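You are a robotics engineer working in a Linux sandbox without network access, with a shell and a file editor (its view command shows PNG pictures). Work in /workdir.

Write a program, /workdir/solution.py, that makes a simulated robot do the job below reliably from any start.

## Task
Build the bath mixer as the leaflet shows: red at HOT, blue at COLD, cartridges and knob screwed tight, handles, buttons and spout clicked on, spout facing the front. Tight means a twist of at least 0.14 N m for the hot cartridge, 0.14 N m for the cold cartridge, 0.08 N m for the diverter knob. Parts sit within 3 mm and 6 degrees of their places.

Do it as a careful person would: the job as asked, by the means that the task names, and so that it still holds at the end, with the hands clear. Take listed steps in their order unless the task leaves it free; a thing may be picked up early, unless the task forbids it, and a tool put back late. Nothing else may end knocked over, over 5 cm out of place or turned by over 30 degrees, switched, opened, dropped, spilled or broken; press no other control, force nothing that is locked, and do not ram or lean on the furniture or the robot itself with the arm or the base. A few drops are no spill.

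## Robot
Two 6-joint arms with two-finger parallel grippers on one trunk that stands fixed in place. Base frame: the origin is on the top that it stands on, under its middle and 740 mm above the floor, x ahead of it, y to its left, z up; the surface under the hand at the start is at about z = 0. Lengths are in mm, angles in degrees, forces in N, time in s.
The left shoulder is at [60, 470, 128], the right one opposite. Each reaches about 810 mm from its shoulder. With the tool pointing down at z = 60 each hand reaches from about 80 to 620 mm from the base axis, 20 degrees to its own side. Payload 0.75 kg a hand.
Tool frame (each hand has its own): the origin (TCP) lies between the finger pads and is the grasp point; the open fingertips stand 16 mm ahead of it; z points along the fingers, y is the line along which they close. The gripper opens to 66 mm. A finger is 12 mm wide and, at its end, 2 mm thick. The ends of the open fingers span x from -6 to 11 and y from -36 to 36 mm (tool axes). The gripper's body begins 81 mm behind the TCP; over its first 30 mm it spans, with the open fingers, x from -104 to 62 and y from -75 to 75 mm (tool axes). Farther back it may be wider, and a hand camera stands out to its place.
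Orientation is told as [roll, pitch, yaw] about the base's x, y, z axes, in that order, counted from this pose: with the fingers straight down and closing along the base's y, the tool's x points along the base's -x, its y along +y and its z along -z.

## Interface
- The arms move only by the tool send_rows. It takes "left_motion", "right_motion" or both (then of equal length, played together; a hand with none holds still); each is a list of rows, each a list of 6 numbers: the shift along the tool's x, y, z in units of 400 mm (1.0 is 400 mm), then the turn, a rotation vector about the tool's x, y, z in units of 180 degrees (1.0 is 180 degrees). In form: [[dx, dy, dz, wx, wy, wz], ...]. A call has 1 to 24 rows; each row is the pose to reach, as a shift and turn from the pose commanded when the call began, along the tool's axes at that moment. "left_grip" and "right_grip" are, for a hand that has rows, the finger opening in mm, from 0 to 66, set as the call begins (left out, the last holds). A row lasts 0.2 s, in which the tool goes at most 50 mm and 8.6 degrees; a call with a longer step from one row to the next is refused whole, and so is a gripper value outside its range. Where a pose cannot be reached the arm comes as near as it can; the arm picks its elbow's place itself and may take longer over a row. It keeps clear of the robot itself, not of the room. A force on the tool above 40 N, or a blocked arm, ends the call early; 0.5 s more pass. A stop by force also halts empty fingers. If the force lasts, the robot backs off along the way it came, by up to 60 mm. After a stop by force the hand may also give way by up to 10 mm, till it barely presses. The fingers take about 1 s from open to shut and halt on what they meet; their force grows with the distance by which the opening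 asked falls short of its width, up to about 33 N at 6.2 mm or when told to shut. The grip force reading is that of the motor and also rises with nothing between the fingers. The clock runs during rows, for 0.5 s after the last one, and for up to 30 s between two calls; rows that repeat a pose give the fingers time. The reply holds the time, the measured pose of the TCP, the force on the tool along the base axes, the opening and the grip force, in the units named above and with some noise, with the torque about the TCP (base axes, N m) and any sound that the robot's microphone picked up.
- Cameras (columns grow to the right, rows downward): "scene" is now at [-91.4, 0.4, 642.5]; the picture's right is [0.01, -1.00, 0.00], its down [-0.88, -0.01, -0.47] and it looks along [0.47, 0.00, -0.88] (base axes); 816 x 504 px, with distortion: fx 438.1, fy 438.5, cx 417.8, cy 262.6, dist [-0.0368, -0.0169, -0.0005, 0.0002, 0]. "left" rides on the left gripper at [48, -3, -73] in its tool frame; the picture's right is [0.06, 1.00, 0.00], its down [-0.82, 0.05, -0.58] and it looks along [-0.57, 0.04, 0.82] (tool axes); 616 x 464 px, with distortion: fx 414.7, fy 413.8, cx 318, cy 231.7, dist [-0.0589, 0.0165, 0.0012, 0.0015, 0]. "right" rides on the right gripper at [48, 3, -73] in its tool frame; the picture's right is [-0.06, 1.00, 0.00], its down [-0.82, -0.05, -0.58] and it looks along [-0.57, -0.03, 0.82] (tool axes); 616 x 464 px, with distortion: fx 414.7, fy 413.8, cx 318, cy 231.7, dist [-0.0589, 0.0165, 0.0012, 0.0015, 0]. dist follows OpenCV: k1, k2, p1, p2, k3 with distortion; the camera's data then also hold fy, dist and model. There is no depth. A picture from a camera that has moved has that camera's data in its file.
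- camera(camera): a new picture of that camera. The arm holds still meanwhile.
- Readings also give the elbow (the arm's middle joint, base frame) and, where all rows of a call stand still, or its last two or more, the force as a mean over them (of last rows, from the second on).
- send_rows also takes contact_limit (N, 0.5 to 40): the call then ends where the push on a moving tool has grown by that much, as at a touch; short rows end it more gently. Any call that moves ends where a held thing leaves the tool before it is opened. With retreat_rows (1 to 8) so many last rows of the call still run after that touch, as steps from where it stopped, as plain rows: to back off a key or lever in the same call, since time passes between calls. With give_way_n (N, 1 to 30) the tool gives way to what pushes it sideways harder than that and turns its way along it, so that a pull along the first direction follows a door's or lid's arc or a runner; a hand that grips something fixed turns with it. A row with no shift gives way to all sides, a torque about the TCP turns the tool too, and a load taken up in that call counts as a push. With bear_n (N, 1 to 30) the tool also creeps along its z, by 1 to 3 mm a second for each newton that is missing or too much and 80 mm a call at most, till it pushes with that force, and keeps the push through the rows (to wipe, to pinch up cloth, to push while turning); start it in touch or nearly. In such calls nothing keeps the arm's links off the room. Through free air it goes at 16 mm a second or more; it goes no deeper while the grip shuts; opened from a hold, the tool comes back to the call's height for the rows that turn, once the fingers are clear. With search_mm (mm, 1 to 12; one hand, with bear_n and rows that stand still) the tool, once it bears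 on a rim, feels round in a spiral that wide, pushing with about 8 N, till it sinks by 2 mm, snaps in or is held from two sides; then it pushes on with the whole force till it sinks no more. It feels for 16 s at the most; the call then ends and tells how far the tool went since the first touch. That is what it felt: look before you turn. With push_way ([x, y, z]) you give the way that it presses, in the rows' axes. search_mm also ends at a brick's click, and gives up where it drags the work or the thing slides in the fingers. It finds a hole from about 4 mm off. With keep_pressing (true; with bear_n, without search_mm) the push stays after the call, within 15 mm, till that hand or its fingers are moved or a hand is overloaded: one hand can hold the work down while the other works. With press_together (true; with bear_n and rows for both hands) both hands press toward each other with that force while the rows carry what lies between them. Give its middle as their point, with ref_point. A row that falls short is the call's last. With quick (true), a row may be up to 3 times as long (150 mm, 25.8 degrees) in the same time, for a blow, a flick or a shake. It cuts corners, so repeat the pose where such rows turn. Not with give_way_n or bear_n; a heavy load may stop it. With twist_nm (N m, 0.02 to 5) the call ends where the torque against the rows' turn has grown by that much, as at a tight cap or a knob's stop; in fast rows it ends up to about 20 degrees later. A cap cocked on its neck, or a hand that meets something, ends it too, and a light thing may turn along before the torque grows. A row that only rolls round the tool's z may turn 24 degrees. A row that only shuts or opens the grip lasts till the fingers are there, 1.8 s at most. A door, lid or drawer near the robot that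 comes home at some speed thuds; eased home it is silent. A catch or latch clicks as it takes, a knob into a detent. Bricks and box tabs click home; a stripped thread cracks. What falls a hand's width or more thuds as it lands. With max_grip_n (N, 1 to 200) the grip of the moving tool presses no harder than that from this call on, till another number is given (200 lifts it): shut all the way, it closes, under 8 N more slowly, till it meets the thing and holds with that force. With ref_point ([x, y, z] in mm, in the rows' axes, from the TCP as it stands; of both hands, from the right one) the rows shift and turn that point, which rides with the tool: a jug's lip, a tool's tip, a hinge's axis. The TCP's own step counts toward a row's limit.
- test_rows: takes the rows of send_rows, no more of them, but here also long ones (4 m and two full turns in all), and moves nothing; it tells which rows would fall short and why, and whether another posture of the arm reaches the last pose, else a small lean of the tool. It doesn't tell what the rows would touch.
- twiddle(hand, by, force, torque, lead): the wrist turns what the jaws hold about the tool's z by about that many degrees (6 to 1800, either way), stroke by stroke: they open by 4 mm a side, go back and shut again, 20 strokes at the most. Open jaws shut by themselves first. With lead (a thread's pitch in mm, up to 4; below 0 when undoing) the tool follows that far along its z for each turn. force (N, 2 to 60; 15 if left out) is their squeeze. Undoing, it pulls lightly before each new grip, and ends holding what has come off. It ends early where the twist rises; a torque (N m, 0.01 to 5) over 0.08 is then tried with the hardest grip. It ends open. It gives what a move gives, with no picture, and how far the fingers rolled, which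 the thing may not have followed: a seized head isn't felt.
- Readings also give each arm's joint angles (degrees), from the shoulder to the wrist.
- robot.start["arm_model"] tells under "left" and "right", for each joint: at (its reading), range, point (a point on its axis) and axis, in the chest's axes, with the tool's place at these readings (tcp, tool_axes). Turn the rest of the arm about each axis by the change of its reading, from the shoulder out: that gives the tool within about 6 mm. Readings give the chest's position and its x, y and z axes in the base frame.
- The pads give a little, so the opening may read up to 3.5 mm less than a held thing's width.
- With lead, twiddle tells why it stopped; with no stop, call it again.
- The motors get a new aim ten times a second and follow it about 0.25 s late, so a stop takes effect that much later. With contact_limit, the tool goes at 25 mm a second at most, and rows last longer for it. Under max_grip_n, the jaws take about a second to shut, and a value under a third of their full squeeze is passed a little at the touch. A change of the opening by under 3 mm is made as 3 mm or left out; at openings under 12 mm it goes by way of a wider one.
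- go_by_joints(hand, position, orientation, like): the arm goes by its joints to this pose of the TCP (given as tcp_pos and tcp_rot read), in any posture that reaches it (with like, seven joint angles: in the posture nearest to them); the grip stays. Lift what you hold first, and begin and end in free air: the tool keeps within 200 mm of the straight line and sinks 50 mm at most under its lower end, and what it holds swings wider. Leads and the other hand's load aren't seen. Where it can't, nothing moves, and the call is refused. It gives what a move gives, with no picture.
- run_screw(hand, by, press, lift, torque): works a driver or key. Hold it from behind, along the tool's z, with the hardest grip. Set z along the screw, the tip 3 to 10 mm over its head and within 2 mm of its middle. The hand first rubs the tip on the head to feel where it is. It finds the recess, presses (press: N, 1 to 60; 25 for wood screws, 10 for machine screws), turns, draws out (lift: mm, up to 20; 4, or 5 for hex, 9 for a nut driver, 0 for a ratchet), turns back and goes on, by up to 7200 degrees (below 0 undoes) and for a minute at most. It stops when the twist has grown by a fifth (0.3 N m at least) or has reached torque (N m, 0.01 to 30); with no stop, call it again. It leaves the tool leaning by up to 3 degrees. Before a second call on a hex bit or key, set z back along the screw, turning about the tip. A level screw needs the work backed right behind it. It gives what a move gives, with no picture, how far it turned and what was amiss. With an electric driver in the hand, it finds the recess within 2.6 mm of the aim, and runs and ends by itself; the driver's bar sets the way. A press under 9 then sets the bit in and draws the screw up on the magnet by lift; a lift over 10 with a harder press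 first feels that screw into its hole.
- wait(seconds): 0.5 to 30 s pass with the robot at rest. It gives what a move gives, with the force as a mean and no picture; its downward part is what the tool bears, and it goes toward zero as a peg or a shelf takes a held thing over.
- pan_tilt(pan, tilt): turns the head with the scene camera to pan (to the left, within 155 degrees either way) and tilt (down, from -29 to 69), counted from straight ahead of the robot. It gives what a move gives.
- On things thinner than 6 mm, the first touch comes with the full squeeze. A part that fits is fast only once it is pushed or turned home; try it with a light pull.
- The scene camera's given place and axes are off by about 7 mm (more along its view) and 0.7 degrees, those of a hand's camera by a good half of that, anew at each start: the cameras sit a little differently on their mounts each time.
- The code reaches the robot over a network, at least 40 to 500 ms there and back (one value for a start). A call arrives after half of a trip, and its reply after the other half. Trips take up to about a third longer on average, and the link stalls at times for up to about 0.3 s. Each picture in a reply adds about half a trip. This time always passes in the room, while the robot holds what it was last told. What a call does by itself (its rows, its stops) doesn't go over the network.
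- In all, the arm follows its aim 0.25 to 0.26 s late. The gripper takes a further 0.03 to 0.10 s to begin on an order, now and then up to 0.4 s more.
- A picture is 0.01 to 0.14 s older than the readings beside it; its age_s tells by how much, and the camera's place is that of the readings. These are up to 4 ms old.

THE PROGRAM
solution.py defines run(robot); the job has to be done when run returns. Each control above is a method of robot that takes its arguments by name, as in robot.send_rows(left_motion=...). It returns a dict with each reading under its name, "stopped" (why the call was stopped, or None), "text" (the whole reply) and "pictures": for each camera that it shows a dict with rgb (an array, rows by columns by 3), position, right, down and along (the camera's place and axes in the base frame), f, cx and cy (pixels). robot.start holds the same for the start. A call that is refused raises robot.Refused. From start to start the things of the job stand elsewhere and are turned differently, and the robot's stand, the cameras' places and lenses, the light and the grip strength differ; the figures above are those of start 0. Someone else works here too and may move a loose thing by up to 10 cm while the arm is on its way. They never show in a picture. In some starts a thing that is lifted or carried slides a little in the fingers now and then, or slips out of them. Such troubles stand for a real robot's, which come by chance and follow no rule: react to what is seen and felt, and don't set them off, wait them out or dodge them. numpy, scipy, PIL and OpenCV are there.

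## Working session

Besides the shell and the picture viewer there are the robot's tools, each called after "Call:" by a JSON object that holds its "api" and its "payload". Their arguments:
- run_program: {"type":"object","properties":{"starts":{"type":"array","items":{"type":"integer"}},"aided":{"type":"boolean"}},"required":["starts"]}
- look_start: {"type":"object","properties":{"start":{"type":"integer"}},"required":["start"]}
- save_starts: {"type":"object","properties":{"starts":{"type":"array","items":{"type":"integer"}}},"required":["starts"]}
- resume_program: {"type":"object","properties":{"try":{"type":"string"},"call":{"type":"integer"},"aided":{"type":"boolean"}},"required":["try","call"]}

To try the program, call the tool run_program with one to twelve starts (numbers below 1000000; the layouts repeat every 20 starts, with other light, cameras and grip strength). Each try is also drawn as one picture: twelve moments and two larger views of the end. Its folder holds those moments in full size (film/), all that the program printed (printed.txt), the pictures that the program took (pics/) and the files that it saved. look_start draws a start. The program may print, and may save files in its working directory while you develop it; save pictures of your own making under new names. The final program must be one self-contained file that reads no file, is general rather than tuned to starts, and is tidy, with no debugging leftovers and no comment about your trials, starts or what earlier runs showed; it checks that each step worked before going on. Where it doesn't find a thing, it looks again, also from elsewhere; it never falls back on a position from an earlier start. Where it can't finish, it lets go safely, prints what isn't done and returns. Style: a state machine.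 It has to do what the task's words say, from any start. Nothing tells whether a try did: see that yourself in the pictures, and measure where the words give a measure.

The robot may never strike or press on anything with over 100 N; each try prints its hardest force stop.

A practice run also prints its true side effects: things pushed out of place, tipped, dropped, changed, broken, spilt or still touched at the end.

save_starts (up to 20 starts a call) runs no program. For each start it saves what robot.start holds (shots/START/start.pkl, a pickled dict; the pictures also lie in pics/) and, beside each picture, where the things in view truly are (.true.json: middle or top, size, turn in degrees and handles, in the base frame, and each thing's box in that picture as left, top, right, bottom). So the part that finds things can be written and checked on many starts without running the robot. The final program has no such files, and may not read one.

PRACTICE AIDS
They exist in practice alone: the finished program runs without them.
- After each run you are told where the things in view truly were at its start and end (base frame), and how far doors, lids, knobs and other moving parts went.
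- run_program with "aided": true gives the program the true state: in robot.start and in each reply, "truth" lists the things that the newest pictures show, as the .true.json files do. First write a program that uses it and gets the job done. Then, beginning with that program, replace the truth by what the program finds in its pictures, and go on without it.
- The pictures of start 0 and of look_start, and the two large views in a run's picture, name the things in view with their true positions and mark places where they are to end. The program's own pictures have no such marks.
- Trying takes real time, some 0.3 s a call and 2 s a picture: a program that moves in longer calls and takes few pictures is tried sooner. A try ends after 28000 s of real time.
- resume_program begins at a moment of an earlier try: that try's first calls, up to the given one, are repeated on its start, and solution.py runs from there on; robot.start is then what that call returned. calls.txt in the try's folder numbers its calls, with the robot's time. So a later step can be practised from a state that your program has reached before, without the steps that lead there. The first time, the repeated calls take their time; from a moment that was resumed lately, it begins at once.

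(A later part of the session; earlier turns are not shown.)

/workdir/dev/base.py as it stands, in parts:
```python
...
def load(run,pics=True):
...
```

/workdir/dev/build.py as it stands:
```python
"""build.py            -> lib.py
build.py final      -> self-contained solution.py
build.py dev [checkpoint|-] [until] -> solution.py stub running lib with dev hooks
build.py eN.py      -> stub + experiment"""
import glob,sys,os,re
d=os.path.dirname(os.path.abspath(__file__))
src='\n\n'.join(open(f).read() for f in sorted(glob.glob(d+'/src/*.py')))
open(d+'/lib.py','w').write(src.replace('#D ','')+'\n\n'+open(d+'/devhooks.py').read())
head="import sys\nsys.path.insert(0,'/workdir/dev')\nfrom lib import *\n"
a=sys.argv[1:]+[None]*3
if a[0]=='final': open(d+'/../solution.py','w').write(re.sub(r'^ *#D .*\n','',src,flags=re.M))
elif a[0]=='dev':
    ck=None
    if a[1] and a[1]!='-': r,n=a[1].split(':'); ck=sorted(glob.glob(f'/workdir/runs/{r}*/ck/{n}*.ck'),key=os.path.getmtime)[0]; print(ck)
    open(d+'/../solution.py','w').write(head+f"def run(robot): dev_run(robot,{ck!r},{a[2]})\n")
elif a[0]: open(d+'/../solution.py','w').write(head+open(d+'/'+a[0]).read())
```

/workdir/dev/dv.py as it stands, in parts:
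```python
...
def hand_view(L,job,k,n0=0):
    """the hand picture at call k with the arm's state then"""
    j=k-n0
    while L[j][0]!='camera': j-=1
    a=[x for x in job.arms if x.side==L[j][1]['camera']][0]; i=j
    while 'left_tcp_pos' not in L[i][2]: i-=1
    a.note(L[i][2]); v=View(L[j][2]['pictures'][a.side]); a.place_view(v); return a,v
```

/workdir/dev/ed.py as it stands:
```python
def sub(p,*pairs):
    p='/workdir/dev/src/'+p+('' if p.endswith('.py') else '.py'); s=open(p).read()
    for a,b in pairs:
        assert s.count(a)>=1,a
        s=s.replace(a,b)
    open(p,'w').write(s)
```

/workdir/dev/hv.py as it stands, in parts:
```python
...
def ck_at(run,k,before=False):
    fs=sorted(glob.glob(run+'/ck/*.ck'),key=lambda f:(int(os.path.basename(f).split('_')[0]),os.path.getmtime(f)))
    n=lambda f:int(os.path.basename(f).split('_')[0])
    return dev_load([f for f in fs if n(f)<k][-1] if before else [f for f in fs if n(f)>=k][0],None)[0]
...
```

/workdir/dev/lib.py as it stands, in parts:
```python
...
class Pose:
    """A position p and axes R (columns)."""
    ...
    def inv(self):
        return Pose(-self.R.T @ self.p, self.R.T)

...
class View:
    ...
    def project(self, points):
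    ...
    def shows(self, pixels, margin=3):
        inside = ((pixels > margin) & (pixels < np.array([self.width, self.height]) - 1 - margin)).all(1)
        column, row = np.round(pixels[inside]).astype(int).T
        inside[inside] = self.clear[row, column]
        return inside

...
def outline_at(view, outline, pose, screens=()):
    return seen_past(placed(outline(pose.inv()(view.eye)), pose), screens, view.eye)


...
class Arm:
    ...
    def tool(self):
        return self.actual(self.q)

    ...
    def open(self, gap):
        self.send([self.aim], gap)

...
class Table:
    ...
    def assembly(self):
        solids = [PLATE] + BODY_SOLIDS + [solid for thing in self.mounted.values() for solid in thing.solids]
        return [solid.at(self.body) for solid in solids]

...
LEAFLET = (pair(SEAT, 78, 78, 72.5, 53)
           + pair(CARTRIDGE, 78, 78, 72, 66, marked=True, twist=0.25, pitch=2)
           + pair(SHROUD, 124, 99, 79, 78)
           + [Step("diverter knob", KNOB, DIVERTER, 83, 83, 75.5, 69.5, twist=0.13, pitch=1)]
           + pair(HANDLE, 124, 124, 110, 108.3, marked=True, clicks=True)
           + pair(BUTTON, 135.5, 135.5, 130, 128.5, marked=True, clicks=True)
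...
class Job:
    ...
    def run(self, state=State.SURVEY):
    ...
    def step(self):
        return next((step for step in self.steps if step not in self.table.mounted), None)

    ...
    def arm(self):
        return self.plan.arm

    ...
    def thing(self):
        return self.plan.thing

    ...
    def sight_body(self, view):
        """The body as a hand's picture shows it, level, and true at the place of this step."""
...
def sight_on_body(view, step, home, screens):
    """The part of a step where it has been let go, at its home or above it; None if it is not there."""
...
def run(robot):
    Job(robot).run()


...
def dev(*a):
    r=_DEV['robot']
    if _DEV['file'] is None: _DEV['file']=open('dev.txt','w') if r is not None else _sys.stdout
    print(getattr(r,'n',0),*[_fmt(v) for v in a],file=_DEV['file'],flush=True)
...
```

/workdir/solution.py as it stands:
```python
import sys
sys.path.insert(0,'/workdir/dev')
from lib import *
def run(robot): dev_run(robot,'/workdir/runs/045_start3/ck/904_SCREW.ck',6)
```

```bash
cd /workdir/dev; grep "stroke\|PRINT" /workdir/runs/048_start3/dev.txt | cut -c1-140; PYTHONPATH=. python3 - <<'EOF'
from ed import sub
sub('70_job',('''        depth, self.fast, arm.sounds = step.entry - step.rest, False, ""
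''','''        depth = step.entry - step.rest
'''),
('''        self.held = arm.tool.inv() @ thing.pose
''','''        self.held, self.fast, arm.sounds = arm.tool.inv() @ thing.pose, False, ""
'''),
('''            self.fast, self.seat = False, home.p[2] + 2
''','''            self.seat = home.p[2] + 2
'''))
EOF
python3 build.py; cat > t64.py <<'EOF'
"""false positives of sight_on_body: fit parts that are not yet there in CHECK pictures"""
from hv import *
from collections import defaultdict
from multiprocessing import Pool
def one(run):
    out=[]
    lines=open(run+'/dev.txt').read().splitlines(); L=load(run); n0=int(lines[0].split()[0])
    for l in lines:
        if ' check ' not in l: continue
        k=int(l.split()[0]); job=ck_at(run,k); before=ck_at(run,k,True)
        if len(job.table.mounted)==len(before.table.mounted): continue
        w=l.split(); out.append(('T',before.step.shape.name,float(w[-4]),float(w[-3]),run[-11:],k))
        a,v=hand_view(L,job,k,n0); job.steps=LEAFLET
        try: body=before.sight_body(v)
        except Exception: continue
        seenat=set()
        for s in LEAFLET:
            if s in job.table.mounted or s.at in seenat: continue
            seenat.add(s.at); home=body@Pose([*s.at,s.home])
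            whole=outline_at(v,s.shape.outline,home)
            if len(whole)<10 or v.shows(v.project(whole[:,:3])).mean()<0.7: continue
            v.screens=[]
            t=sight_on_body(v,s,home,job.table.assembly())
            out.append(('F',s.shape.name,t.support if t else -1,t.score if t else -1,run[-11:],k))
    return out
if __name__=='__main__':
    R=[o for r in Pool(2).map(one,sorted(glob.glob('/workdir/runs/04[2-4]*'))) for o in r]
    for n in dict.fromkeys(r[1] for r in R):
        T=np.array([r[2:4] for r in R if r[:2]==('T',n)]); F=[r for r in R if r[:2]==('F',n)]
        print(n,len(T),'true support',np.sort(T[:,0])[:4],'score',np.sort(T[:,1])[:4],'| absent',len(F),[('%.2f/%.2f'%r[2:4],*r[4:]) for r in F if r[2]>=0][:6])
EOF
export OMP_NUM_THREADS=1; time python3 t64.py
```

```text
908 stroke 2130.0 0.10 [-0.3 -0.9 0.2] 26.4 None
914 stroke 1881.1 -0.01 [-0.9 0.9 5.2] 26.4 None
922 stroke 1581.8 0.05 [0.2 -0.5 -1.0] 26.4 None
928 stroke 1281.6 0.03 [0.2 -2.2 -3.6] 26.4 None
937 stroke 982.2 -0.01 [0.1 -0.3 -0.3] 26.4 None
944 stroke 682.0 0.00 [-0.1 -0.6 0.1] 26.4 None
954 stroke 382.0 0.05 [-0.2 0.2 -0.7] 26.4 None
960 stroke 82.3 0.02 [0.2 -0.3 -2.7] 26.4 None
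976 PRINT diverter knob: mounted
978 PRINT The mixer is built.
cartridge 26 true support [0.74 0.76 0.78 0.79] score [0.74 0.76 0.78 0.79] | absent 24 []
shroud 26 true support [0.67 0.67 0.72 0.72] score [0.49 0.5  0.54 0.55] | absent 38 []
diverter knob 13 true support [0.57 0.61 0.65 0.65] score [0.39 0.48 0.52 0.54] | absent 73 []
collar 12 true support [0.81 0.81 0.84 0.85] score [0.81 0.81 0.84 0.85] | absent 55 [('0.42/0.00', '/042_start2', 692), ('0.41/0.00', '044_start76', 762), ('0.41/0.00', '044_start76', 1138), ('0.40/0.00', '044_start77', 339), ('0.42/0.00', '044_start78', 532), ('0.43/0.00', '044_start78', 673)]
handle 24 true support [0.65 0.67 0.67 0.69] score [0.61 0.65 0.67 0.67] | absent 26 []
valve seat 24 true support [0. 0. 0. 0.] score [0. 0. 0. 0.] | absent 3 [('0.00/0.00', '044_start80', 57), ('0.00/0.00', '044_start82', 50)]
button 24 true support [0.64 0.67 0.67 0.7 ] score [0.64 0.67 0.67 0.7 ] | absent 26 [('0.41/0.00', '044_start87', 682)]
spout 12 true support [0.5  0.75 0.76 0.76] score [0.23 0.34 0.35 0.37] | absent 0 []
real	0m31.785s
user	0m57.270s
sys	0m1.408s
```

```bash
cd /workdir/dev; PYTHONPATH=. python3 - <<'EOF'
from ed import sub
sub('70_job',('return seen if seen.support > 0.4 else None','return seen if seen.support > 0.4 and seen.score > 0.12 else None'))
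EOF
python3 build.py; cat t53.py; for r in /workdir/runs/0[34]*; do [ -f $r/dev.txt ] && grep -H " check " $r/dev.txt | grep "0.00 0.00 0.00 True" | cut -c15-150; done; ls -d /workdir/runs/04*
```

```text
"""t53.py run name [k0 k1]: truth track of a thing (changes only)"""
from dv import *
import sys,glob
run=glob.glob('/workdir/runs/'+sys.argv[1])[0]; L=load(run,False); last={}
k0,k1=(int(sys.argv[3]),int(sys.argv[4])) if len(sys.argv)>3 else (0,1e9)
for i,(n,kw,r,tag) in enumerate(L):
    for t in r.get('truth') or []:
        if sys.argv[2] in t['name'] and k0<=i<=k1:
            c=np.array(t.get('centre') or t.get('top'))
            if t['name'] not in last or norm(c-last[t['name']])>2:
                last[t['name']]=c; print(i,t['name'],c,{k:v for k,v in t.items() if k not in('name','centre','box','size','handles')})
045_start3/dev.txt:451 check [0.0 0.0 0.0] -20.0 0.00 0.00 0.00 True
/workdir/runs/040_start71
/workdir/runs/040_start72
/workdir/runs/041_start72
/workdir/runs/042_start2
/workdir/runs/043_start2
/workdir/runs/044_start75
/workdir/runs/044_start76
/workdir/runs/044_start77
/workdir/runs/044_start78
/workdir/runs/044_start79
/workdir/runs/044_start80
/workdir/runs/044_start81
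/workdir/runs/044_start82
/workdir/runs/044_start83
/workdir/runs/044_start84
/workdir/runs/044_start85
/workdir/runs/044_start87
/workdir/runs/045_start0
/workdir/runs/045_start11
/workdir/runs/045_start14
/workdir/runs/045_start3
/workdir/runs/045_start6
/workdir/runs/045_start8
/workdir/runs/046_start3
/workdir/runs/046_start8
/workdir/runs/047_start3
/workdir/runs/048_start3
```

```bash
cd /workdir/dev; python3 - <<'EOF'
import glob,re,numpy as np
from collections import defaultdict
D=defaultdict(list)
for r in sorted(glob.glob('/workdir/runs/03[5-9]*')+glob.glob('/workdir/runs/04[1-5]*')):
    try: L=open(r+'/dev.txt').read().splitlines()
    except: continue
    for l in L:
        if '-- CHECK' in l: name=l.split(' t ')[0].split()[-1]
        if ' check [' in l: D[name].append([float(x) for x in re.findall(r'\[([^\]]*)\]',l)[0].split()]+[float(l.split(']')[1].split()[0])])
np.set_printoptions(precision=1,suppress=True,linewidth=200)
for n,v in D.items():
    v=np.array(v); print(n,len(v),'aside',np.sort(np.hypot(v[:,0],v[:,1]))[-5:],'high',np.sort(v[:,2])[[0,1,len(v)//2,-4,-3,-2,-1]], 'yaw',np.sort(abs(v[:,3]))[-4:])
EOF
```

```text
seat 66 aside [0.  0.  0.  0.  1.9] high [ 0.   0.   0.   0.   0.   0.  19.9] yaw [0.1 0.1 0.1 0.3]
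cartridge 71 aside [0.6 0.6 0.7 0.7 0.9] high [-0.4 -0.3  0.5  1.8  2.1  2.1  5.3] yaw [20.1 20.1 20.2 29. ]
shroud 62 aside [1.4 1.4 1.4 1.6 1.7] high [-0.8 -0.5  0.2  1.4  1.7  1.7 20.5] yaw [0.4 0.4 0.4 0.4]
knob 30 aside [1.3 1.4 1.4 1.5 1.5] high [0.5 0.6 1.  1.4 1.6 1.7 1.9] yaw [10.1 10.1 12.9 13.7]
handle 58 aside [1.5 1.5 1.6 1.6 1.8] high [0.  0.1 1.6 3.7 3.9 4.2 4.2] yaw [1.1 1.1 1.3 1.3]
button 57 aside [1.  1.1 1.3 1.4 2.2] high [-1.1 -1.  -0.   2.   2.   2.6  2.7] yaw [0.4 0.4 0.5 0.5]
collar 31 aside [1.9 2.2 2.5 3.6 4.1] high [-0.1 -0.1  0.6  1.   1.1  1.1  1.3] yaw [0.4 0.5 0.5 0.5]
spout 26 aside [0.4 0.4 0.4 0.4 0.5] high [-1.5 -1.5 -0.7 -0.   0.1  0.1  0.2] yaw [0.8 0.8 0.8 1.1]
```

```bash
cd /workdir/dev; rm -rf src_047; cp -r src src_049; python3 build.py dev; cat ../solution.py; df -h /workdir | tail -1; du -sh /workdir/runs
```

```text
import sys
sys.path.insert(0,'/workdir/dev')
from lib import *
def run(robot): dev_run(robot,None,None)
/dev/vda        252G  6.7G   75G   9% /
4.9G	/workdir/runs
```

Call:
{"api": "run_program", "payload": {"starts": [86,88,89,90,91,92,93,94,96,111,114,131]}}

```text
start 86: the program ran to its end; ended at 1210 s after 741 calls; force stops 0; side effects: none; picture: runs/049_start86/film.png
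truly, at the start (base frame, mm): valve seat middle [306.0, 327.0, 6.0], turned -149.0 degrees; valve shroud middle [180.0, -134.0, 14.0], turned 84.0 degrees; valve seat middle [148.0, 172.0, 6.0], turned -118.0 degrees; valve shroud middle [523.0, 301.0, 14.0], turned 156.0 degrees; spout collar middle [179.0, -214.0, 6.0], turned 40.0 degrees; hot cartridge middle [351.0, 253.0, 35.0], turned -95.0 degrees; hot cross handle middle [190.0, 275.0, 14.0], turned -93.0 degrees; hot index button middle [341.0, 148.0, 20.0], turned -95.0 degrees; cold cartridge middle [345.0, 198.0, 35.0], turned -95.0 degrees; cold cross handle middle [237.0, 138.0, 14.0], turned 43.0 degrees; cold index button middle [337.0, 104.0, 20.0], turned -95.0 degrees; bath spout middle [390.0, -349.0, 62.0], turned -97.0 degrees; diverter knob middle [121.0, -313.0, 15.0], turned -113.0 degrees; cartridge block middle [344.0, 178.0, 9.0], turned -95.0 degrees; bath mixer body middle [320.0, -100.0, 42.0], turned -90.0 degrees; mixer leaflet middle [554.0, 23.0, 133.0], turned -89.0 degrees
truly, at the end (base frame, mm): valve shroud middle [307.0, -190.0, 92.0], turned 87.0 degrees; valve shroud middle [308.0, -11.0, 92.0], turned -100.0 degrees; spout collar middle [307.0, -100.0, 84.0], turned 20.0 degrees; hot cross handle middle [308.0, -10.0, 122.0], turned -91.0 degrees; hot index button middle [308.0, -10.0, 137.0], turned -115.0 degrees; cold cross handle middle [308.0, -190.0, 122.0], turned 1.0 degrees; cold index button middle [308.0, -190.0, 137.0], turned -136.0 degrees; bath spout middle [266.0, -100.0, 123.0], turned -90.0 degrees; diverter knob middle [363.0, -100.0, 85.0], turned -24.0 degrees; spout block middle [392.0, -349.0, 36.0], turned -97.0 degrees
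hot valve seat: mounted
cold valve seat: mounted
hot cartridge: mounted
cold cartridge: mounted
hot shroud: mounted
cold shroud: mounted
diverter knob: mounted
hot handle: mounted
cold handle: mounted
hot button: mounted
cold button: mounted
collar: mounted
spout: mounted
The mixer is built.

start 88: the program ran to its end; ended at 1441 s after 801 calls; force stops 1, the hardest at 40 N; side effects: none; picture: runs/049_start88/film.png
truly, at the start (base frame, mm): valve seat middle [247.0, 3.0, 6.0], turned 74.0 degrees; valve shroud middle [479.0, 416.0, 14.0], turned -88.0 degrees; valve seat middle [281.0, 271.0, 6.0], turned 105.0 degrees; valve shroud middle [498.0, 215.0, 14.0], turned -103.0 degrees; spout collar middle [312.0, -412.0, 6.0], turned -32.0 degrees; hot cartridge middle [382.0, 371.0, 35.0], turned -104.0 degrees; hot cross handle middle [163.0, 341.0, 14.0], turned -104.0 degrees; hot index button middle [357.0, 269.0, 20.0], turned -104.0 degrees; cold cartridge middle [369.0, 317.0, 35.0], turned -104.0 degrees; cold cross handle middle [169.0, 249.0, 14.0], turned -94.0 degrees; cold index button middle [347.0, 225.0, 20.0], turned -104.0 degrees; bath spout middle [377.0, -257.0, 62.0], turned -72.0 degrees; diverter knob middle [193.0, -279.0, 15.0], turned 50.0 degrees; bath mixer body middle [370.0, 0.0, 42.0], turned -90.0 degrees; spout block middle [379.0, -256.0, 36.0], turned -72.0 degrees; cartridge block middle [364.0, 298.0, 9.0], turned -104.0 degrees
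truly, at the end (base frame, mm): valve shroud middle [357.0, 91.0, 92.0], turned -150.0 degrees; valve shroud middle [358.0, -89.0, 92.0], turned -135.0 degrees; spout collar middle [358.0, 0.0, 84.0], turned 9.0 degrees; hot cross handle middle [358.0, 90.0, 122.0], turned -90.0 degrees; hot index button middle [358.0, 90.0, 137.0], turned -144.0 degrees; cold cross handle middle [358.0, -90.0, 122.0], turned -179.0 degrees; cold index button middle [358.0, -90.0, 137.0], turned -139.0 degrees; bath spout middle [316.0, 0.0, 123.0], turned -90.0 degrees; diverter knob middle [413.0, 0.0, 85.0], turned 65.0 degrees
hot valve seat: mounted
cold valve seat: mounted
hot cartridge: mounted
cold cartridge: mounted
hot shroud: mounted
cold shroud: mounted
diverter knob: mounted
hot handle: mounted
cold handle: mounted
hot button: mounted
cold button: the part is not pressed home
cold button: mounted
collar: mounted
spout: mounted
The mixer is built.

start 89: the program ran to its end; ended at 1268 s after 804 calls; force stops 0; side effects: none; picture: runs/049_start89/film.png
truly, at the start (base frame, mm): valve seat middle [297.0, 255.0, 6.0], turned 154.0 degrees; valve shroud middle [500.0, 35.0, 14.0], turned 21.0 degrees; valve seat middle [378.0, 218.0, 6.0], turned 51.0 degrees; valve shroud middle [228.0, -88.0, 14.0], turned -27.0 degrees; spout collar middle [498.0, -34.0, 6.0], turned -61.0 degrees; hot cartridge middle [473.0, 309.0, 35.0], turned -78.0 degrees; hot cross handle middle [237.0, 376.0, 14.0], turned 46.0 degrees; hot index button middle [495.0, 206.0, 20.0], turned -78.0 degrees; cold cartridge middle [485.0, 255.0, 35.0], turned -78.0 degrees; cold cross handle middle [223.0, 241.0, 14.0], turned 48.0 degrees; cold index button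 middle [504.0, 162.0, 20.0], turned -78.0 degrees; bath spout middle [439.0, -331.0, 62.0], turned -88.0 degrees; diverter knob middle [116.0, -287.0, 15.0], turned 55.0 degrees; bath mixer body middle [370.0, -50.0, 42.0], turned -90.0 degrees; cartridge block middle [489.0, 236.0, 9.0], turned -78.0 degrees; spout block middle [441.0, -331.0, 36.0], turned -88.0 degrees
truly, at the end (base frame, mm): valve shroud middle [358.0, 39.0, 92.0], turned 2.0 degrees; valve shroud middle [357.0, -140.0, 92.0], turned -27.0 degrees; spout collar middle [358.0, -51.0, 84.0], turned -65.0 degrees; hot cross handle middle [358.0, 39.0, 122.0], turned 1.0 degrees; hot index button middle [358.0, 39.0, 137.0], turned -117.0 degrees; cold cross handle middle [357.0, -141.0, 122.0], turned -1.0 degrees; cold index button middle [357.0, -141.0, 137.0], turned -118.0 degrees; bath spout middle [316.0, -51.0, 123.0], turned -90.0 degrees; diverter knob middle [413.0, -51.0, 85.0], turned 164.0 degrees
hot valve seat: mounted
cold valve seat: mounted
hot cartridge: mounted
cold cartridge: mounted
hot shroud: mounted
cold shroud: mounted
diverter knob: mounted
hot handle: mounted
cold handle: mounted
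hot button: mounted
cold button: mounted
collar: mounted
spout: mounted
The mixer is built.

start 90: the program ran to its end; ended at 1275 s after 807 calls; force stops 0; side effects: none; picture: runs/049_start90/film.png
truly, at the start (base frame, mm): valve seat middle [297.0, 469.0, 6.0], turned 129.0 degrees; valve shroud middle [170.0, 33.0, 14.0], turned -132.0 degrees; valve seat middle [261.0, 389.0, 6.0], turned 58.0 degrees; valve shroud middle [499.0, 13.0, 14.0], turned 67.0 degrees; spout collar middle [195.0, -80.0, 6.0], turned -96.0 degrees; hot cartridge middle [509.0, 414.0, 35.0], turned -116.0 degrees; hot cross handle middle [168.0, 261.0, 14.0], turned -128.0 degrees; hot index button middle [462.0, 320.0, 20.0], turned -116.0 degrees; cold cartridge middle [484.0, 365.0, 35.0], turned -116.0 degrees; cold cross handle middle [348.0, 296.0, 14.0], turned -63.0 degrees; cold index button middle [442.0, 279.0, 20.0], turned -116.0 degrees; bath spout middle [419.0, -311.0, 62.0], turned -119.0 degrees; diverter knob middle [155.0, -161.0, 15.0], turned 72.0 degrees; bath mixer body middle [370.0, 0.0, 42.0], turned -90.0 degrees; spout block middle [420.0, -312.0, 36.0], turned -119.0 degrees; cartridge block middle [475.0, 347.0, 9.0], turned -116.0 degrees
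truly, at the end (base frame, mm): valve shroud middle [358.0, 90.0, 92.0], turned -130.0 degrees; valve shroud middle [357.0, -91.0, 92.0], turned 30.0 degrees; spout collar middle [357.0, -1.0, 84.0], turned -75.0 degrees; hot cross handle middle [358.0, 90.0, 122.0], turned -90.0 degrees; hot index button middle [358.0, 90.0, 137.0], turned -177.0 degrees; cold cross handle middle [358.0, -90.0, 122.0], turned 180.0 degrees; cold index button middle [358.0, -90.0, 137.0], turned -157.0 degrees; bath spout middle [316.0, -1.0, 123.0], turned -89.0 degrees; diverter knob middle [413.0, 0.0, 85.0], turned -151.0 degrees
hot valve seat: mounted
cold valve seat: mounted
hot cartridge: mounted
cold cartridge: mounted
hot shroud: mounted
cold shroud: mounted
diverter knob: mounted
hot handle: mounted
cold handle: mounted
hot button: mounted
cold button: mounted
collar: mounted
spout: mounted
The mixer is built.

start 91: the program ran to its end; ended at 1571 s after 894 calls; force stops 0; side effects: none; picture: runs/049_start91/film.png
truly, at the start (base frame, mm): valve seat middle [381.0, 367.0, 6.0], turned -34.0 degrees; valve shroud middle [275.0, 249.0, 14.0], turned -118.0 degrees; valve seat middle [190.0, -87.0, 6.0], turned 152.0 degrees; valve shroud middle [515.0, -68.0, 14.0], turned -165.0 degrees; spout collar middle [196.0, -142.0, 6.0], turned 118.0 degrees; hot cartridge middle [420.0, 265.0, 35.0], turned -60.0 degrees; hot cross handle middle [197.0, 240.0, 14.0], turned 96.0 degrees; hot index button middle [472.0, 174.0, 20.0], turned -60.0 degrees; cold cartridge middle [447.0, 217.0, 35.0], turned -60.0 degrees; cold cross handle middle [315.0, 134.0, 14.0], turned -94.0 degrees; cold index button middle [495.0, 135.0, 20.0], turned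 -60.0 degrees; bath spout middle [480.0, -428.0, 62.0], turned -90.0 degrees; diverter knob middle [364.0, -429.0, 15.0], turned -71.0 degrees; bath mixer body middle [370.0, -150.0, 42.0], turned -90.0 degrees; cartridge block middle [457.0, 200.0, 9.0], turned -60.0 degrees; spout block middle [482.0, -428.0, 36.0], turned -90.0 degrees
truly, at the end (base frame, mm): valve shroud middle [357.0, -59.0, 92.0], turned 61.0 degrees; spout collar middle [358.0, -150.0, 84.0], turned 98.0 degrees; hot cross handle middle [358.0, -60.0, 122.0], turned -89.0 degrees; hot index button middle [358.0, -60.0, 137.0], turned 139.0 degrees; cold index button middle [358.0, -240.0, 137.0], turned -80.0 degrees; bath spout middle [316.0, -151.0, 123.0], turned -89.0 degrees; diverter knob middle [413.0, -150.0, 85.0], turned 61.0 degrees
hot valve seat: mounted
cold valve seat: mounted
hot cartridge: mounted
cold cartridge: mounted
hot shroud: mounted
cold shroud: mounted
diverter knob: no hand can take the part
diverter knob: the part is not as it was seen
diverter knob: the part is not as it was seen
diverter knob: mounted
hot handle: mounted
cold handle: mounted
hot button: no hand can take the part
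hot button: mounted
cold button: mounted
collar: mounted
spout: mounted
The mixer is built.

start 92: the program ran to its end; ended at 1793 s after 983 calls; force stops 0; side effects: none; picture: runs/049_start92/film.png
truly, at the start (base frame, mm): valve seat middle [129.0, 184.0, 6.0], turned -86.0 degrees; valve shroud middle [272.0, 388.0, 14.0], turned 173.0 degrees; valve seat middle [499.0, 115.0, 6.0], turned -178.0 degrees; valve shroud middle [456.0, 171.0, 14.0], turned 164.0 degrees; spout collar middle [142.0, -194.0, 6.0], turned -121.0 degrees; hot cartridge middle [364.0, 318.0, 35.0], turned -100.0 degrees; hot cross handle middle [174.0, 336.0, 14.0], turned -54.0 degrees; hot index button middle [345.0, 214.0, 20.0], turned -100.0 degrees; cold cartridge middle [354.0, 264.0, 35.0], turned -100.0 degrees; cold cross handle middle [199.0, 138.0, 14.0], turned -99.0 degrees; cold index button middle [337.0, 170.0, 20.0], turned -100.0 degrees; bath spout middle [412.0, -338.0, 62.0], turned -126.0 degrees; diverter knob middle [132.0, -337.0, 15.0], turned 4.0 degrees; bath mixer body middle [370.0, -50.0, 42.0], turned -90.0 degrees; cartridge block middle [351.0, 244.0, 9.0], turned -100.0 degrees; spout block middle [414.0, -339.0, 36.0], turned -126.0 degrees
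truly, at the end (base frame, mm): valve shroud middle [357.0, 40.0, 92.0], turned 134.0 degrees; valve shroud middle [357.0, -140.0, 92.0], turned 123.0 degrees; spout collar middle [358.0, -49.0, 84.0], turned -140.0 degrees; hot cross handle middle [358.0, 40.0, 122.0], turned -1.0 degrees; hot index button middle [358.0, 40.0, 137.0], turned -117.0 degrees; cold cross handle middle [358.0, -140.0, 122.0], turned -89.0 degrees; cold index button middle [358.0, -140.0, 137.0], turned -134.0 degrees; bath spout middle [316.0, -50.0, 123.0], turned -90.0 degrees; diverter knob middle [413.0, -50.0, 85.0], turned 87.0 degrees
hot valve seat: mounted
cold valve seat: mounted
hot cartridge: the part slipped out of the hand
hot cartridge: the part is not on the body
hot cartridge: the part had to be drawn clear
hot cartridge: mounted
cold cartridge: mounted
hot shroud: mounted
cold shroud: mounted
diverter knob: mounted
hot handle: mounted
cold handle: the part slipped out of the hand
cold handle: mounted
hot button: mounted
cold button: mounted
collar: the part is not under the hand
collar: the part is not as it was seen
collar: mounted
spout: mounted
The mixer is built.

start 93: the program ran to its end; ended at 1141 s after 712 calls; force stops 0; side effects: none; picture: runs/049_start93/film.png
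truly, at the start (base frame, mm): valve seat middle [227.0, 246.0, 6.0], turned -45.0 degrees; valve shroud middle [444.0, 236.0, 14.0], turned 11.0 degrees; valve seat middle [425.0, 92.0, 6.0], turned -111.0 degrees; valve shroud middle [167.0, -115.0, 14.0], turned -171.0 degrees; spout collar middle [164.0, -334.0, 6.0], turned 10.0 degrees; hot cartridge middle [350.0, 308.0, 35.0], turned -91.0 degrees; hot cross handle middle [159.0, 299.0, 14.0], turned 4.0 degrees; hot index button middle [347.0, 203.0, 20.0], turned -91.0 degrees; cold cartridge middle [348.0, 253.0, 35.0], turned -91.0 degrees; cold cross handle middle [185.0, 96.0, 14.0], turned -105.0 degrees; cold index button middle [346.0, 158.0, 20.0], turned -91.0 degrees; bath spout middle [352.0, -318.0, 62.0], turned -98.0 degrees; diverter knob middle [236.0, -279.0, 15.0], turned -111.0 degrees; bath mixer body middle [320.0, -50.0, 42.0], turned -90.0 degrees; cartridge block middle [348.0, 233.0, 9.0], turned -91.0 degrees; mixer leaflet middle [560.0, -154.0, 133.0], turned -86.0 degrees
truly, at the end (base frame, mm): valve shroud middle [308.0, 40.0, 92.0], turned -28.0 degrees; valve shroud middle [307.0, -141.0, 92.0], turned -171.0 degrees; spout collar middle [308.0, -50.0, 84.0], turned 9.0 degrees; hot cross handle middle [308.0, 40.0, 122.0], turned -1.0 degrees; hot index button middle [308.0, 40.0, 137.0], turned -110.0 degrees; cold cross handle middle [308.0, -140.0, 122.0], turned 1.0 degrees; cold index button middle [308.0, -140.0, 137.0], turned -130.0 degrees; bath spout middle [266.0, -50.0, 123.0], turned -90.0 degrees; diverter knob middle [363.0, -50.0, 85.0], turned 34.0 degrees
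hot valve seat: mounted
cold valve seat: mounted
hot cartridge: mounted
cold cartridge: mounted
hot shroud: mounted
cold shroud: mounted
diverter knob: mounted
hot handle: mounted
cold handle: mounted
hot button: mounted
cold button: mounted
collar: mounted
spout: mounted
The mixer is built.

start 94: the program ran to its end; ended at 1304 s after 835 calls; force stops 1, the hardest at 40 N; side effects: none; picture: runs/049_start94/film.png
truly, at the start (base frame, mm): valve seat middle [396.0, 396.0, 6.0], turned 55.0 degrees; valve shroud middle [196.0, 72.0, 14.0], turned -159.0 degrees; valve seat middle [224.0, -14.0, 6.0], turned -13.0 degrees; valve shroud middle [235.0, -165.0, 14.0], turned 50.0 degrees; spout collar middle [191.0, -76.0, 6.0], turned -53.0 degrees; hot cartridge middle [409.0, 325.0, 35.0], turned -111.0 degrees; hot cross handle middle [239.0, 337.0, 14.0], turned -55.0 degrees; hot index button middle [371.0, 227.0, 20.0], turned -111.0 degrees; cold cartridge middle [389.0, 274.0, 35.0], turned -111.0 degrees; cold cross handle middle [215.0, 156.0, 14.0], turned -120.0 degrees; cold index button middle [354.0, 186.0, 20.0], turned -111.0 degrees; bath spout middle [486.0, -286.0, 62.0], turned -80.0 degrees; diverter knob middle [172.0, -389.0, 15.0], turned -112.0 degrees; bath mixer body middle [370.0, -50.0, 42.0], turned -90.0 degrees; cartridge block middle [382.0, 255.0, 9.0], turned -111.0 degrees; spout block middle [488.0, -286.0, 36.0], turned -80.0 degrees
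truly, at the end (base frame, mm): valve shroud middle [358.0, 41.0, 92.0], turned -159.0 degrees; valve shroud middle [358.0, -141.0, 92.0], turned 48.0 degrees; spout collar middle [358.0, -51.0, 84.0], turned -56.0 degrees; hot cross handle middle [358.0, 40.0, 122.0], turned -91.0 degrees; hot index button middle [358.0, 40.0, 137.0], turned -133.0 degrees; cold cross handle middle [358.0, -140.0, 122.0], turned -179.0 degrees; cold index button middle [358.0, -140.0, 137.0], turned -129.0 degrees; bath spout middle [316.0, -50.0, 123.0], turned -90.0 degrees; diverter knob middle [413.0, -50.0, 85.0], turned 24.0 degrees
hot valve seat: mounted
cold valve seat: mounted
hot cartridge: mounted
cold cartridge: mounted
hot shroud: mounted
cold shroud: mounted
diverter knob: mounted
hot handle: mounted
cold handle: mounted
hot button: mounted
cold button: the part is not pressed home
cold button: mounted
collar: mounted
spout: mounted
The mixer is built.

start 96: the program ran to its end; ended at 1334 s after 763 calls; force stops 0; side effects: none; picture: runs/049_start96/film.png
truly, at the start (base frame, mm): valve seat middle [260.0, 210.0, 6.0], turned -69.0 degrees; valve shroud middle [391.0, 429.0, 14.0], turned 127.0 degrees; valve seat middle [493.0, 5.0, 6.0], turned 166.0 degrees; valve shroud middle [195.0, -27.0, 14.0], turned 178.0 degrees; spout collar middle [126.0, -222.0, 6.0], turned 45.0 degrees; hot cartridge middle [349.0, 322.0, 35.0], turned -53.0 degrees; hot cross handle middle [158.0, 269.0, 14.0], turned -124.0 degrees; hot index button middle [412.0, 238.0, 20.0], turned -53.0 degrees; cold cartridge middle [382.0, 278.0, 35.0], turned -53.0 degrees; cold cross handle middle [200.0, 65.0, 14.0], turned -59.0 degrees; cold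 index button middle [440.0, 202.0, 20.0], turned -53.0 degrees; bath spout middle [455.0, -330.0, 62.0], turned -79.0 degrees; diverter knob middle [285.0, -412.0, 15.0], turned 48.0 degrees; bath mixer body middle [370.0, -100.0, 42.0], turned -90.0 degrees; cartridge block middle [394.0, 262.0, 9.0], turned -53.0 degrees; spout block middle [456.0, -329.0, 36.0], turned -79.0 degrees
truly, at the end (base frame, mm): valve shroud middle [359.0, -10.0, 92.0], turned 82.0 degrees; valve shroud middle [358.0, -190.0, 92.0], turned 177.0 degrees; spout collar middle [357.0, -100.0, 84.0], turned 24.0 degrees; hot cross handle middle [358.0, -10.0, 122.0], turned 91.0 degrees; hot index button middle [358.0, -10.0, 137.0], turned -92.0 degrees; cold cross handle middle [358.0, -190.0, 122.0], turned -90.0 degrees; cold index button middle [358.0, -190.0, 137.0], turned -111.0 degrees; bath spout middle [316.0, -100.0, 123.0], turned -90.0 degrees; diverter knob middle [413.0, -100.0, 85.0], turned -149.0 degrees
hot valve seat: mounted
cold valve seat: mounted
hot cartridge: mounted
cold cartridge: mounted
hot shroud: mounted
cold shroud: mounted
diverter knob: mounted
hot handle: mounted
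cold handle: mounted
hot button: mounted
cold button: mounted
collar: mounted
spout: mounted
The mixer is built.

start 111: the program ran to its end; ended at 1534 s after 852 calls; force stops 0; side effects: none; picture: runs/049_start111/film.png
truly, at the start (base frame, mm): valve seat middle [381.0, 367.0, 6.0], turned -34.0 degrees; valve shroud middle [275.0, 249.0, 14.0], turned -118.0 degrees; valve seat middle [190.0, -87.0, 6.0], turned 152.0 degrees; valve shroud middle [515.0, -68.0, 14.0], turned -165.0 degrees; spout collar middle [196.0, -142.0, 6.0], turned 118.0 degrees; hot cartridge middle [420.0, 265.0, 35.0], turned -60.0 degrees; hot cross handle middle [197.0, 240.0, 14.0], turned 96.0 degrees; hot index button middle [472.0, 174.0, 20.0], turned -60.0 degrees; cold cartridge middle [447.0, 217.0, 35.0], turned -60.0 degrees; cold cross handle middle [315.0, 134.0, 14.0], turned -94.0 degrees; cold index button middle [495.0, 135.0, 20.0], turned -60.0 degrees; bath spout middle [480.0, -428.0, 62.0], turned -90.0 degrees; diverter knob middle [364.0, -429.0, 15.0], turned -71.0 degrees; bath mixer body middle [370.0, -150.0, 42.0], turned -90.0 degrees; cartridge block middle [457.0, 200.0, 9.0], turned -60.0 degrees; spout block middle [482.0, -428.0, 36.0], turned -90.0 degrees
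truly, at the end (base frame, mm): valve shroud middle [357.0, -60.0, 92.0], turned 82.0 degrees; valve shroud middle [358.0, -240.0, 92.0], turned -146.0 degrees; spout collar middle [357.0, -150.0, 84.0], turned 96.0 degrees; hot cross handle middle [358.0, -60.0, 122.0], turned -89.0 degrees; hot index button middle [358.0, -60.0, 137.0], turned 140.0 degrees; cold cross handle middle [358.0, -240.0, 122.0], turned -178.0 degrees; cold index button middle [358.0, -240.0, 137.0], turned -120.0 degrees; bath spout middle [316.0, -150.0, 123.0], turned -90.0 degrees; diverter knob middle [413.0, -150.0, 85.0], turned 68.0 degrees; spout block middle [481.0, -428.0, 36.0], turned -90.0 degrees
hot valve seat: mounted
cold valve seat: mounted
hot cartridge: mounted
cold cartridge: mounted
hot shroud: mounted
cold shroud: mounted
diverter knob: mounted
hot handle: mounted
cold handle: mounted
hot button: mounted
cold button: mounted
collar: mounted
spout: mounted
The mixer is built.

start 114: the program ran to its end; ended at 1274 s after 592 calls; force stops 0; side effects: none; picture: runs/049_start114/film.png
truly, at the start (base frame, mm): valve seat middle [396.0, 396.0, 6.0], turned 55.0 degrees; valve shroud middle [196.0, 72.0, 14.0], turned -159.0 degrees; valve seat middle [224.0, -14.0, 6.0], turned -13.0 degrees; valve shroud middle [235.0, -165.0, 14.0], turned 50.0 degrees; spout collar middle [191.0, -76.0, 6.0], turned -53.0 degrees; hot cartridge middle [409.0, 325.0, 35.0], turned -111.0 degrees; hot cross handle middle [239.0, 337.0, 14.0], turned -55.0 degrees; hot index button middle [371.0, 227.0, 20.0], turned -111.0 degrees; cold cartridge middle [389.0, 274.0, 35.0], turned -111.0 degrees; cold cross handle middle [215.0, 156.0, 14.0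], turned -120.0 degrees; cold index button middle [354.0, 186.0, 20.0], turned -111.0 degrees; bath spout middle [486.0, -286.0, 62.0], turned -80.0 degrees; diverter knob middle [172.0, -389.0, 15.0], turned -112.0 degrees; bath mixer body middle [370.0, -50.0, 42.0], turned -90.0 degrees; cartridge block middle [382.0, 255.0, 9.0], turned -111.0 degrees; spout block middle [488.0, -286.0, 36.0], turned -80.0 degrees
truly, at the end (base frame, mm): valve seat middle [358.0, 40.0, 59.0], turned -9.0 degrees; valve shroud middle [196.0, 72.0, 14.0], turned -159.0 degrees; valve seat middle [229.0, -5.0, 6.0], turned 45.0 degrees; valve shroud middle [235.0, -165.0, 14.0], turned 50.0 degrees; spout collar middle [191.0, -76.0, 6.0], turned -53.0 degrees; hot cartridge middle [409.0, 325.0, 35.0], turned -111.0 degrees; hot cross handle middle [239.0, 337.0, 14.0], turned -55.0 degrees; hot index button middle [371.0, 227.0, 20.0], turned -111.0 degrees; cold cartridge middle [389.0, 274.0, 35.0], turned -111.0 degrees; cold cross handle middle [215.0, 156.0, 14.0], turned -120.0 degrees; cold index button middle [354.0, 186.0, 20.0], turned -111.0 degrees; bath spout middle [486.0, -286.0, 62.0], turned -80.0 degrees; diverter knob middle [172.0, -389.0, 15.0], turned -112.0 degrees
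 mm apart
cold valve seat: no grip: the hand was 7 mm off, the jaws 38 mm apart
cold valve seat: no grip: the hand was 7 mm off, the jaws 40 mm apart
cold valve seat: no grip: the hand was 7 mm off, the jaws 40 mm apart
cold valve seat: no grip: the hand was 7 mm off, the jaws 40 mm apart
cold valve seat: no grip: the hand was 7 mm off, the jaws 41 mm apart
cold valve seat: no grip: the hand was 7 mm off, the jaws 40 mm apart
cold valve seat: no grip: the hand was 7 mm off, the jaws 39 mm apart
cold valve seat: no grip: the hand was 7 mm off, the jaws 39 mm apart
cold valve seat: no grip: the hand was 7 mm off, the jaws 39 mm apart
cold valve seat: no grip: the hand was 8 mm off, the jaws 40 mm apart
cold valve seat: no grip: the hand was 7 mm off, the jaws 39 mm apart
cold valve seat: the part stopped 5 mm short
cold valve seat: the part stopped 6 mm short
cold valve seat: the part does not go in, and is set down for a fresh look
cold valve seat: no grip: the hand was 7 mm off, the jaws 38 mm apart
cold valve seat: no grip: the hand was 7 mm off, the jaws 39 mm apart
cold valve seat: no grip: the hand was 7 mm off, the jaws 38 mm apart
cold valve seat: no grip: the hand was 7 mm off, the jaws 41 mm apart
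cold valve seat: no grip: the hand was 7 mm off, the jaws 41 mm apart
cold valve seat: no grip: the hand was 7 mm off, the jaws 40 mm apart
cold valve seat: no grip: the hand was 7 mm off, the jaws 38 mm apart
cold valve seat: no grip: the hand was 7 mm off, the jaws 40 mm apart
cold valve seat: no grip: the hand was 7 mm off, the jaws 40 mm apart
cold valve seat: no grip: the hand was 7 mm off, the jaws 40 mm apart
cold valve seat: no grip: the hand was 8 mm off, the jaws 40 mm apart
cold valve seat: no grip: the hand was 7 mm off, the jaws 39 mm apart
cold valve seat: the part is not under the hand
cold valve seat: no grip: the hand was 7 mm off, the jaws 40 mm apart
cold valve seat: no grip: the hand was 7 mm off, the jaws 40 mm apart
cold valve seat: no grip: the hand was 7 mm off, the jaws 40 mm apart
cold valve seat: no grip: the hand was 7 mm off, the jaws 39 mm apart
cold valve seat: the part is not under the hand
cold valve seat: no hand can take the part
cold valve seat: no hand can take the part
cold valve seat: no hand can take the part
cold valve seat: the part is not as it was seen
Not done: cold valve seat, hot cartridge, cold cartridge, hot shroud, cold shroud, diverter knob, hot handle, cold handle, hot button, cold button, collar, spout

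start 131: the program ran to its end; ended at 1476 s after 834 calls; force stops 0; side effects: none; picture: runs/049_start131/film.png
truly, at the start (base frame, mm): valve seat middle [381.0, 367.0, 6.0], turned -34.0 degrees; valve shroud middle [275.0, 249.0, 14.0], turned -118.0 degrees; valve seat middle [190.0, -87.0, 6.0], turned 152.0 degrees; valve shroud middle [515.0, -68.0, 14.0], turned -165.0 degrees; spout collar middle [196.0, -142.0, 6.0], turned 118.0 degrees; hot cartridge middle [420.0, 265.0, 35.0], turned -60.0 degrees; hot cross handle middle [197.0, 240.0, 14.0], turned 96.0 degrees; hot index button middle [472.0, 174.0, 20.0], turned -60.0 degrees; cold cartridge middle [447.0, 217.0, 35.0], turned -60.0 degrees; cold cross handle middle [315.0, 134.0, 14.0], turned -94.0 degrees; cold index button middle [495.0, 135.0, 20.0], turned -60.0 degrees; bath spout middle [480.0, -428.0, 62.0], turned -90.0 degrees; diverter knob middle [364.0, -429.0, 15.0], turned -71.0 degrees; bath mixer body middle [370.0, -150.0, 42.0], turned -90.0 degrees; cartridge block middle [457.0, 200.0, 9.0], turned -60.0 degrees
truly, at the end (base frame, mm): valve shroud middle [357.0, -60.0, 92.0], turned 83.0 degrees; valve shroud middle [357.0, -239.0, 92.0], turned -146.0 degrees; spout collar middle [357.0, -149.0, 84.0], turned 98.0 degrees; hot cross handle middle [358.0, -60.0, 122.0], turned -89.0 degrees; hot index button middle [358.0, -60.0, 137.0], turned 121.0 degrees; cold cross handle middle [358.0, -240.0, 122.0], turned -179.0 degrees; cold index button middle [358.0, -240.0, 137.0], turned -120.0 degrees; bath spout middle [316.0, -150.0, 123.0], turned -90.0 degrees; diverter knob middle [413.0, -150.0, 85.0], turned 64.0 degrees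; spout block middle [482.0, -428.0, 36.0], turned -90.0 degrees
hot valve seat: mounted
cold valve seat: mounted
hot cartridge: mounted
cold cartridge: mounted
hot shroud: mounted
cold shroud: mounted
diverter knob: mounted
hot handle: mounted
cold handle: mounted
hot button: mounted
cold button: mounted
collar: mounted
spout: mounted
The mixer is built.
```

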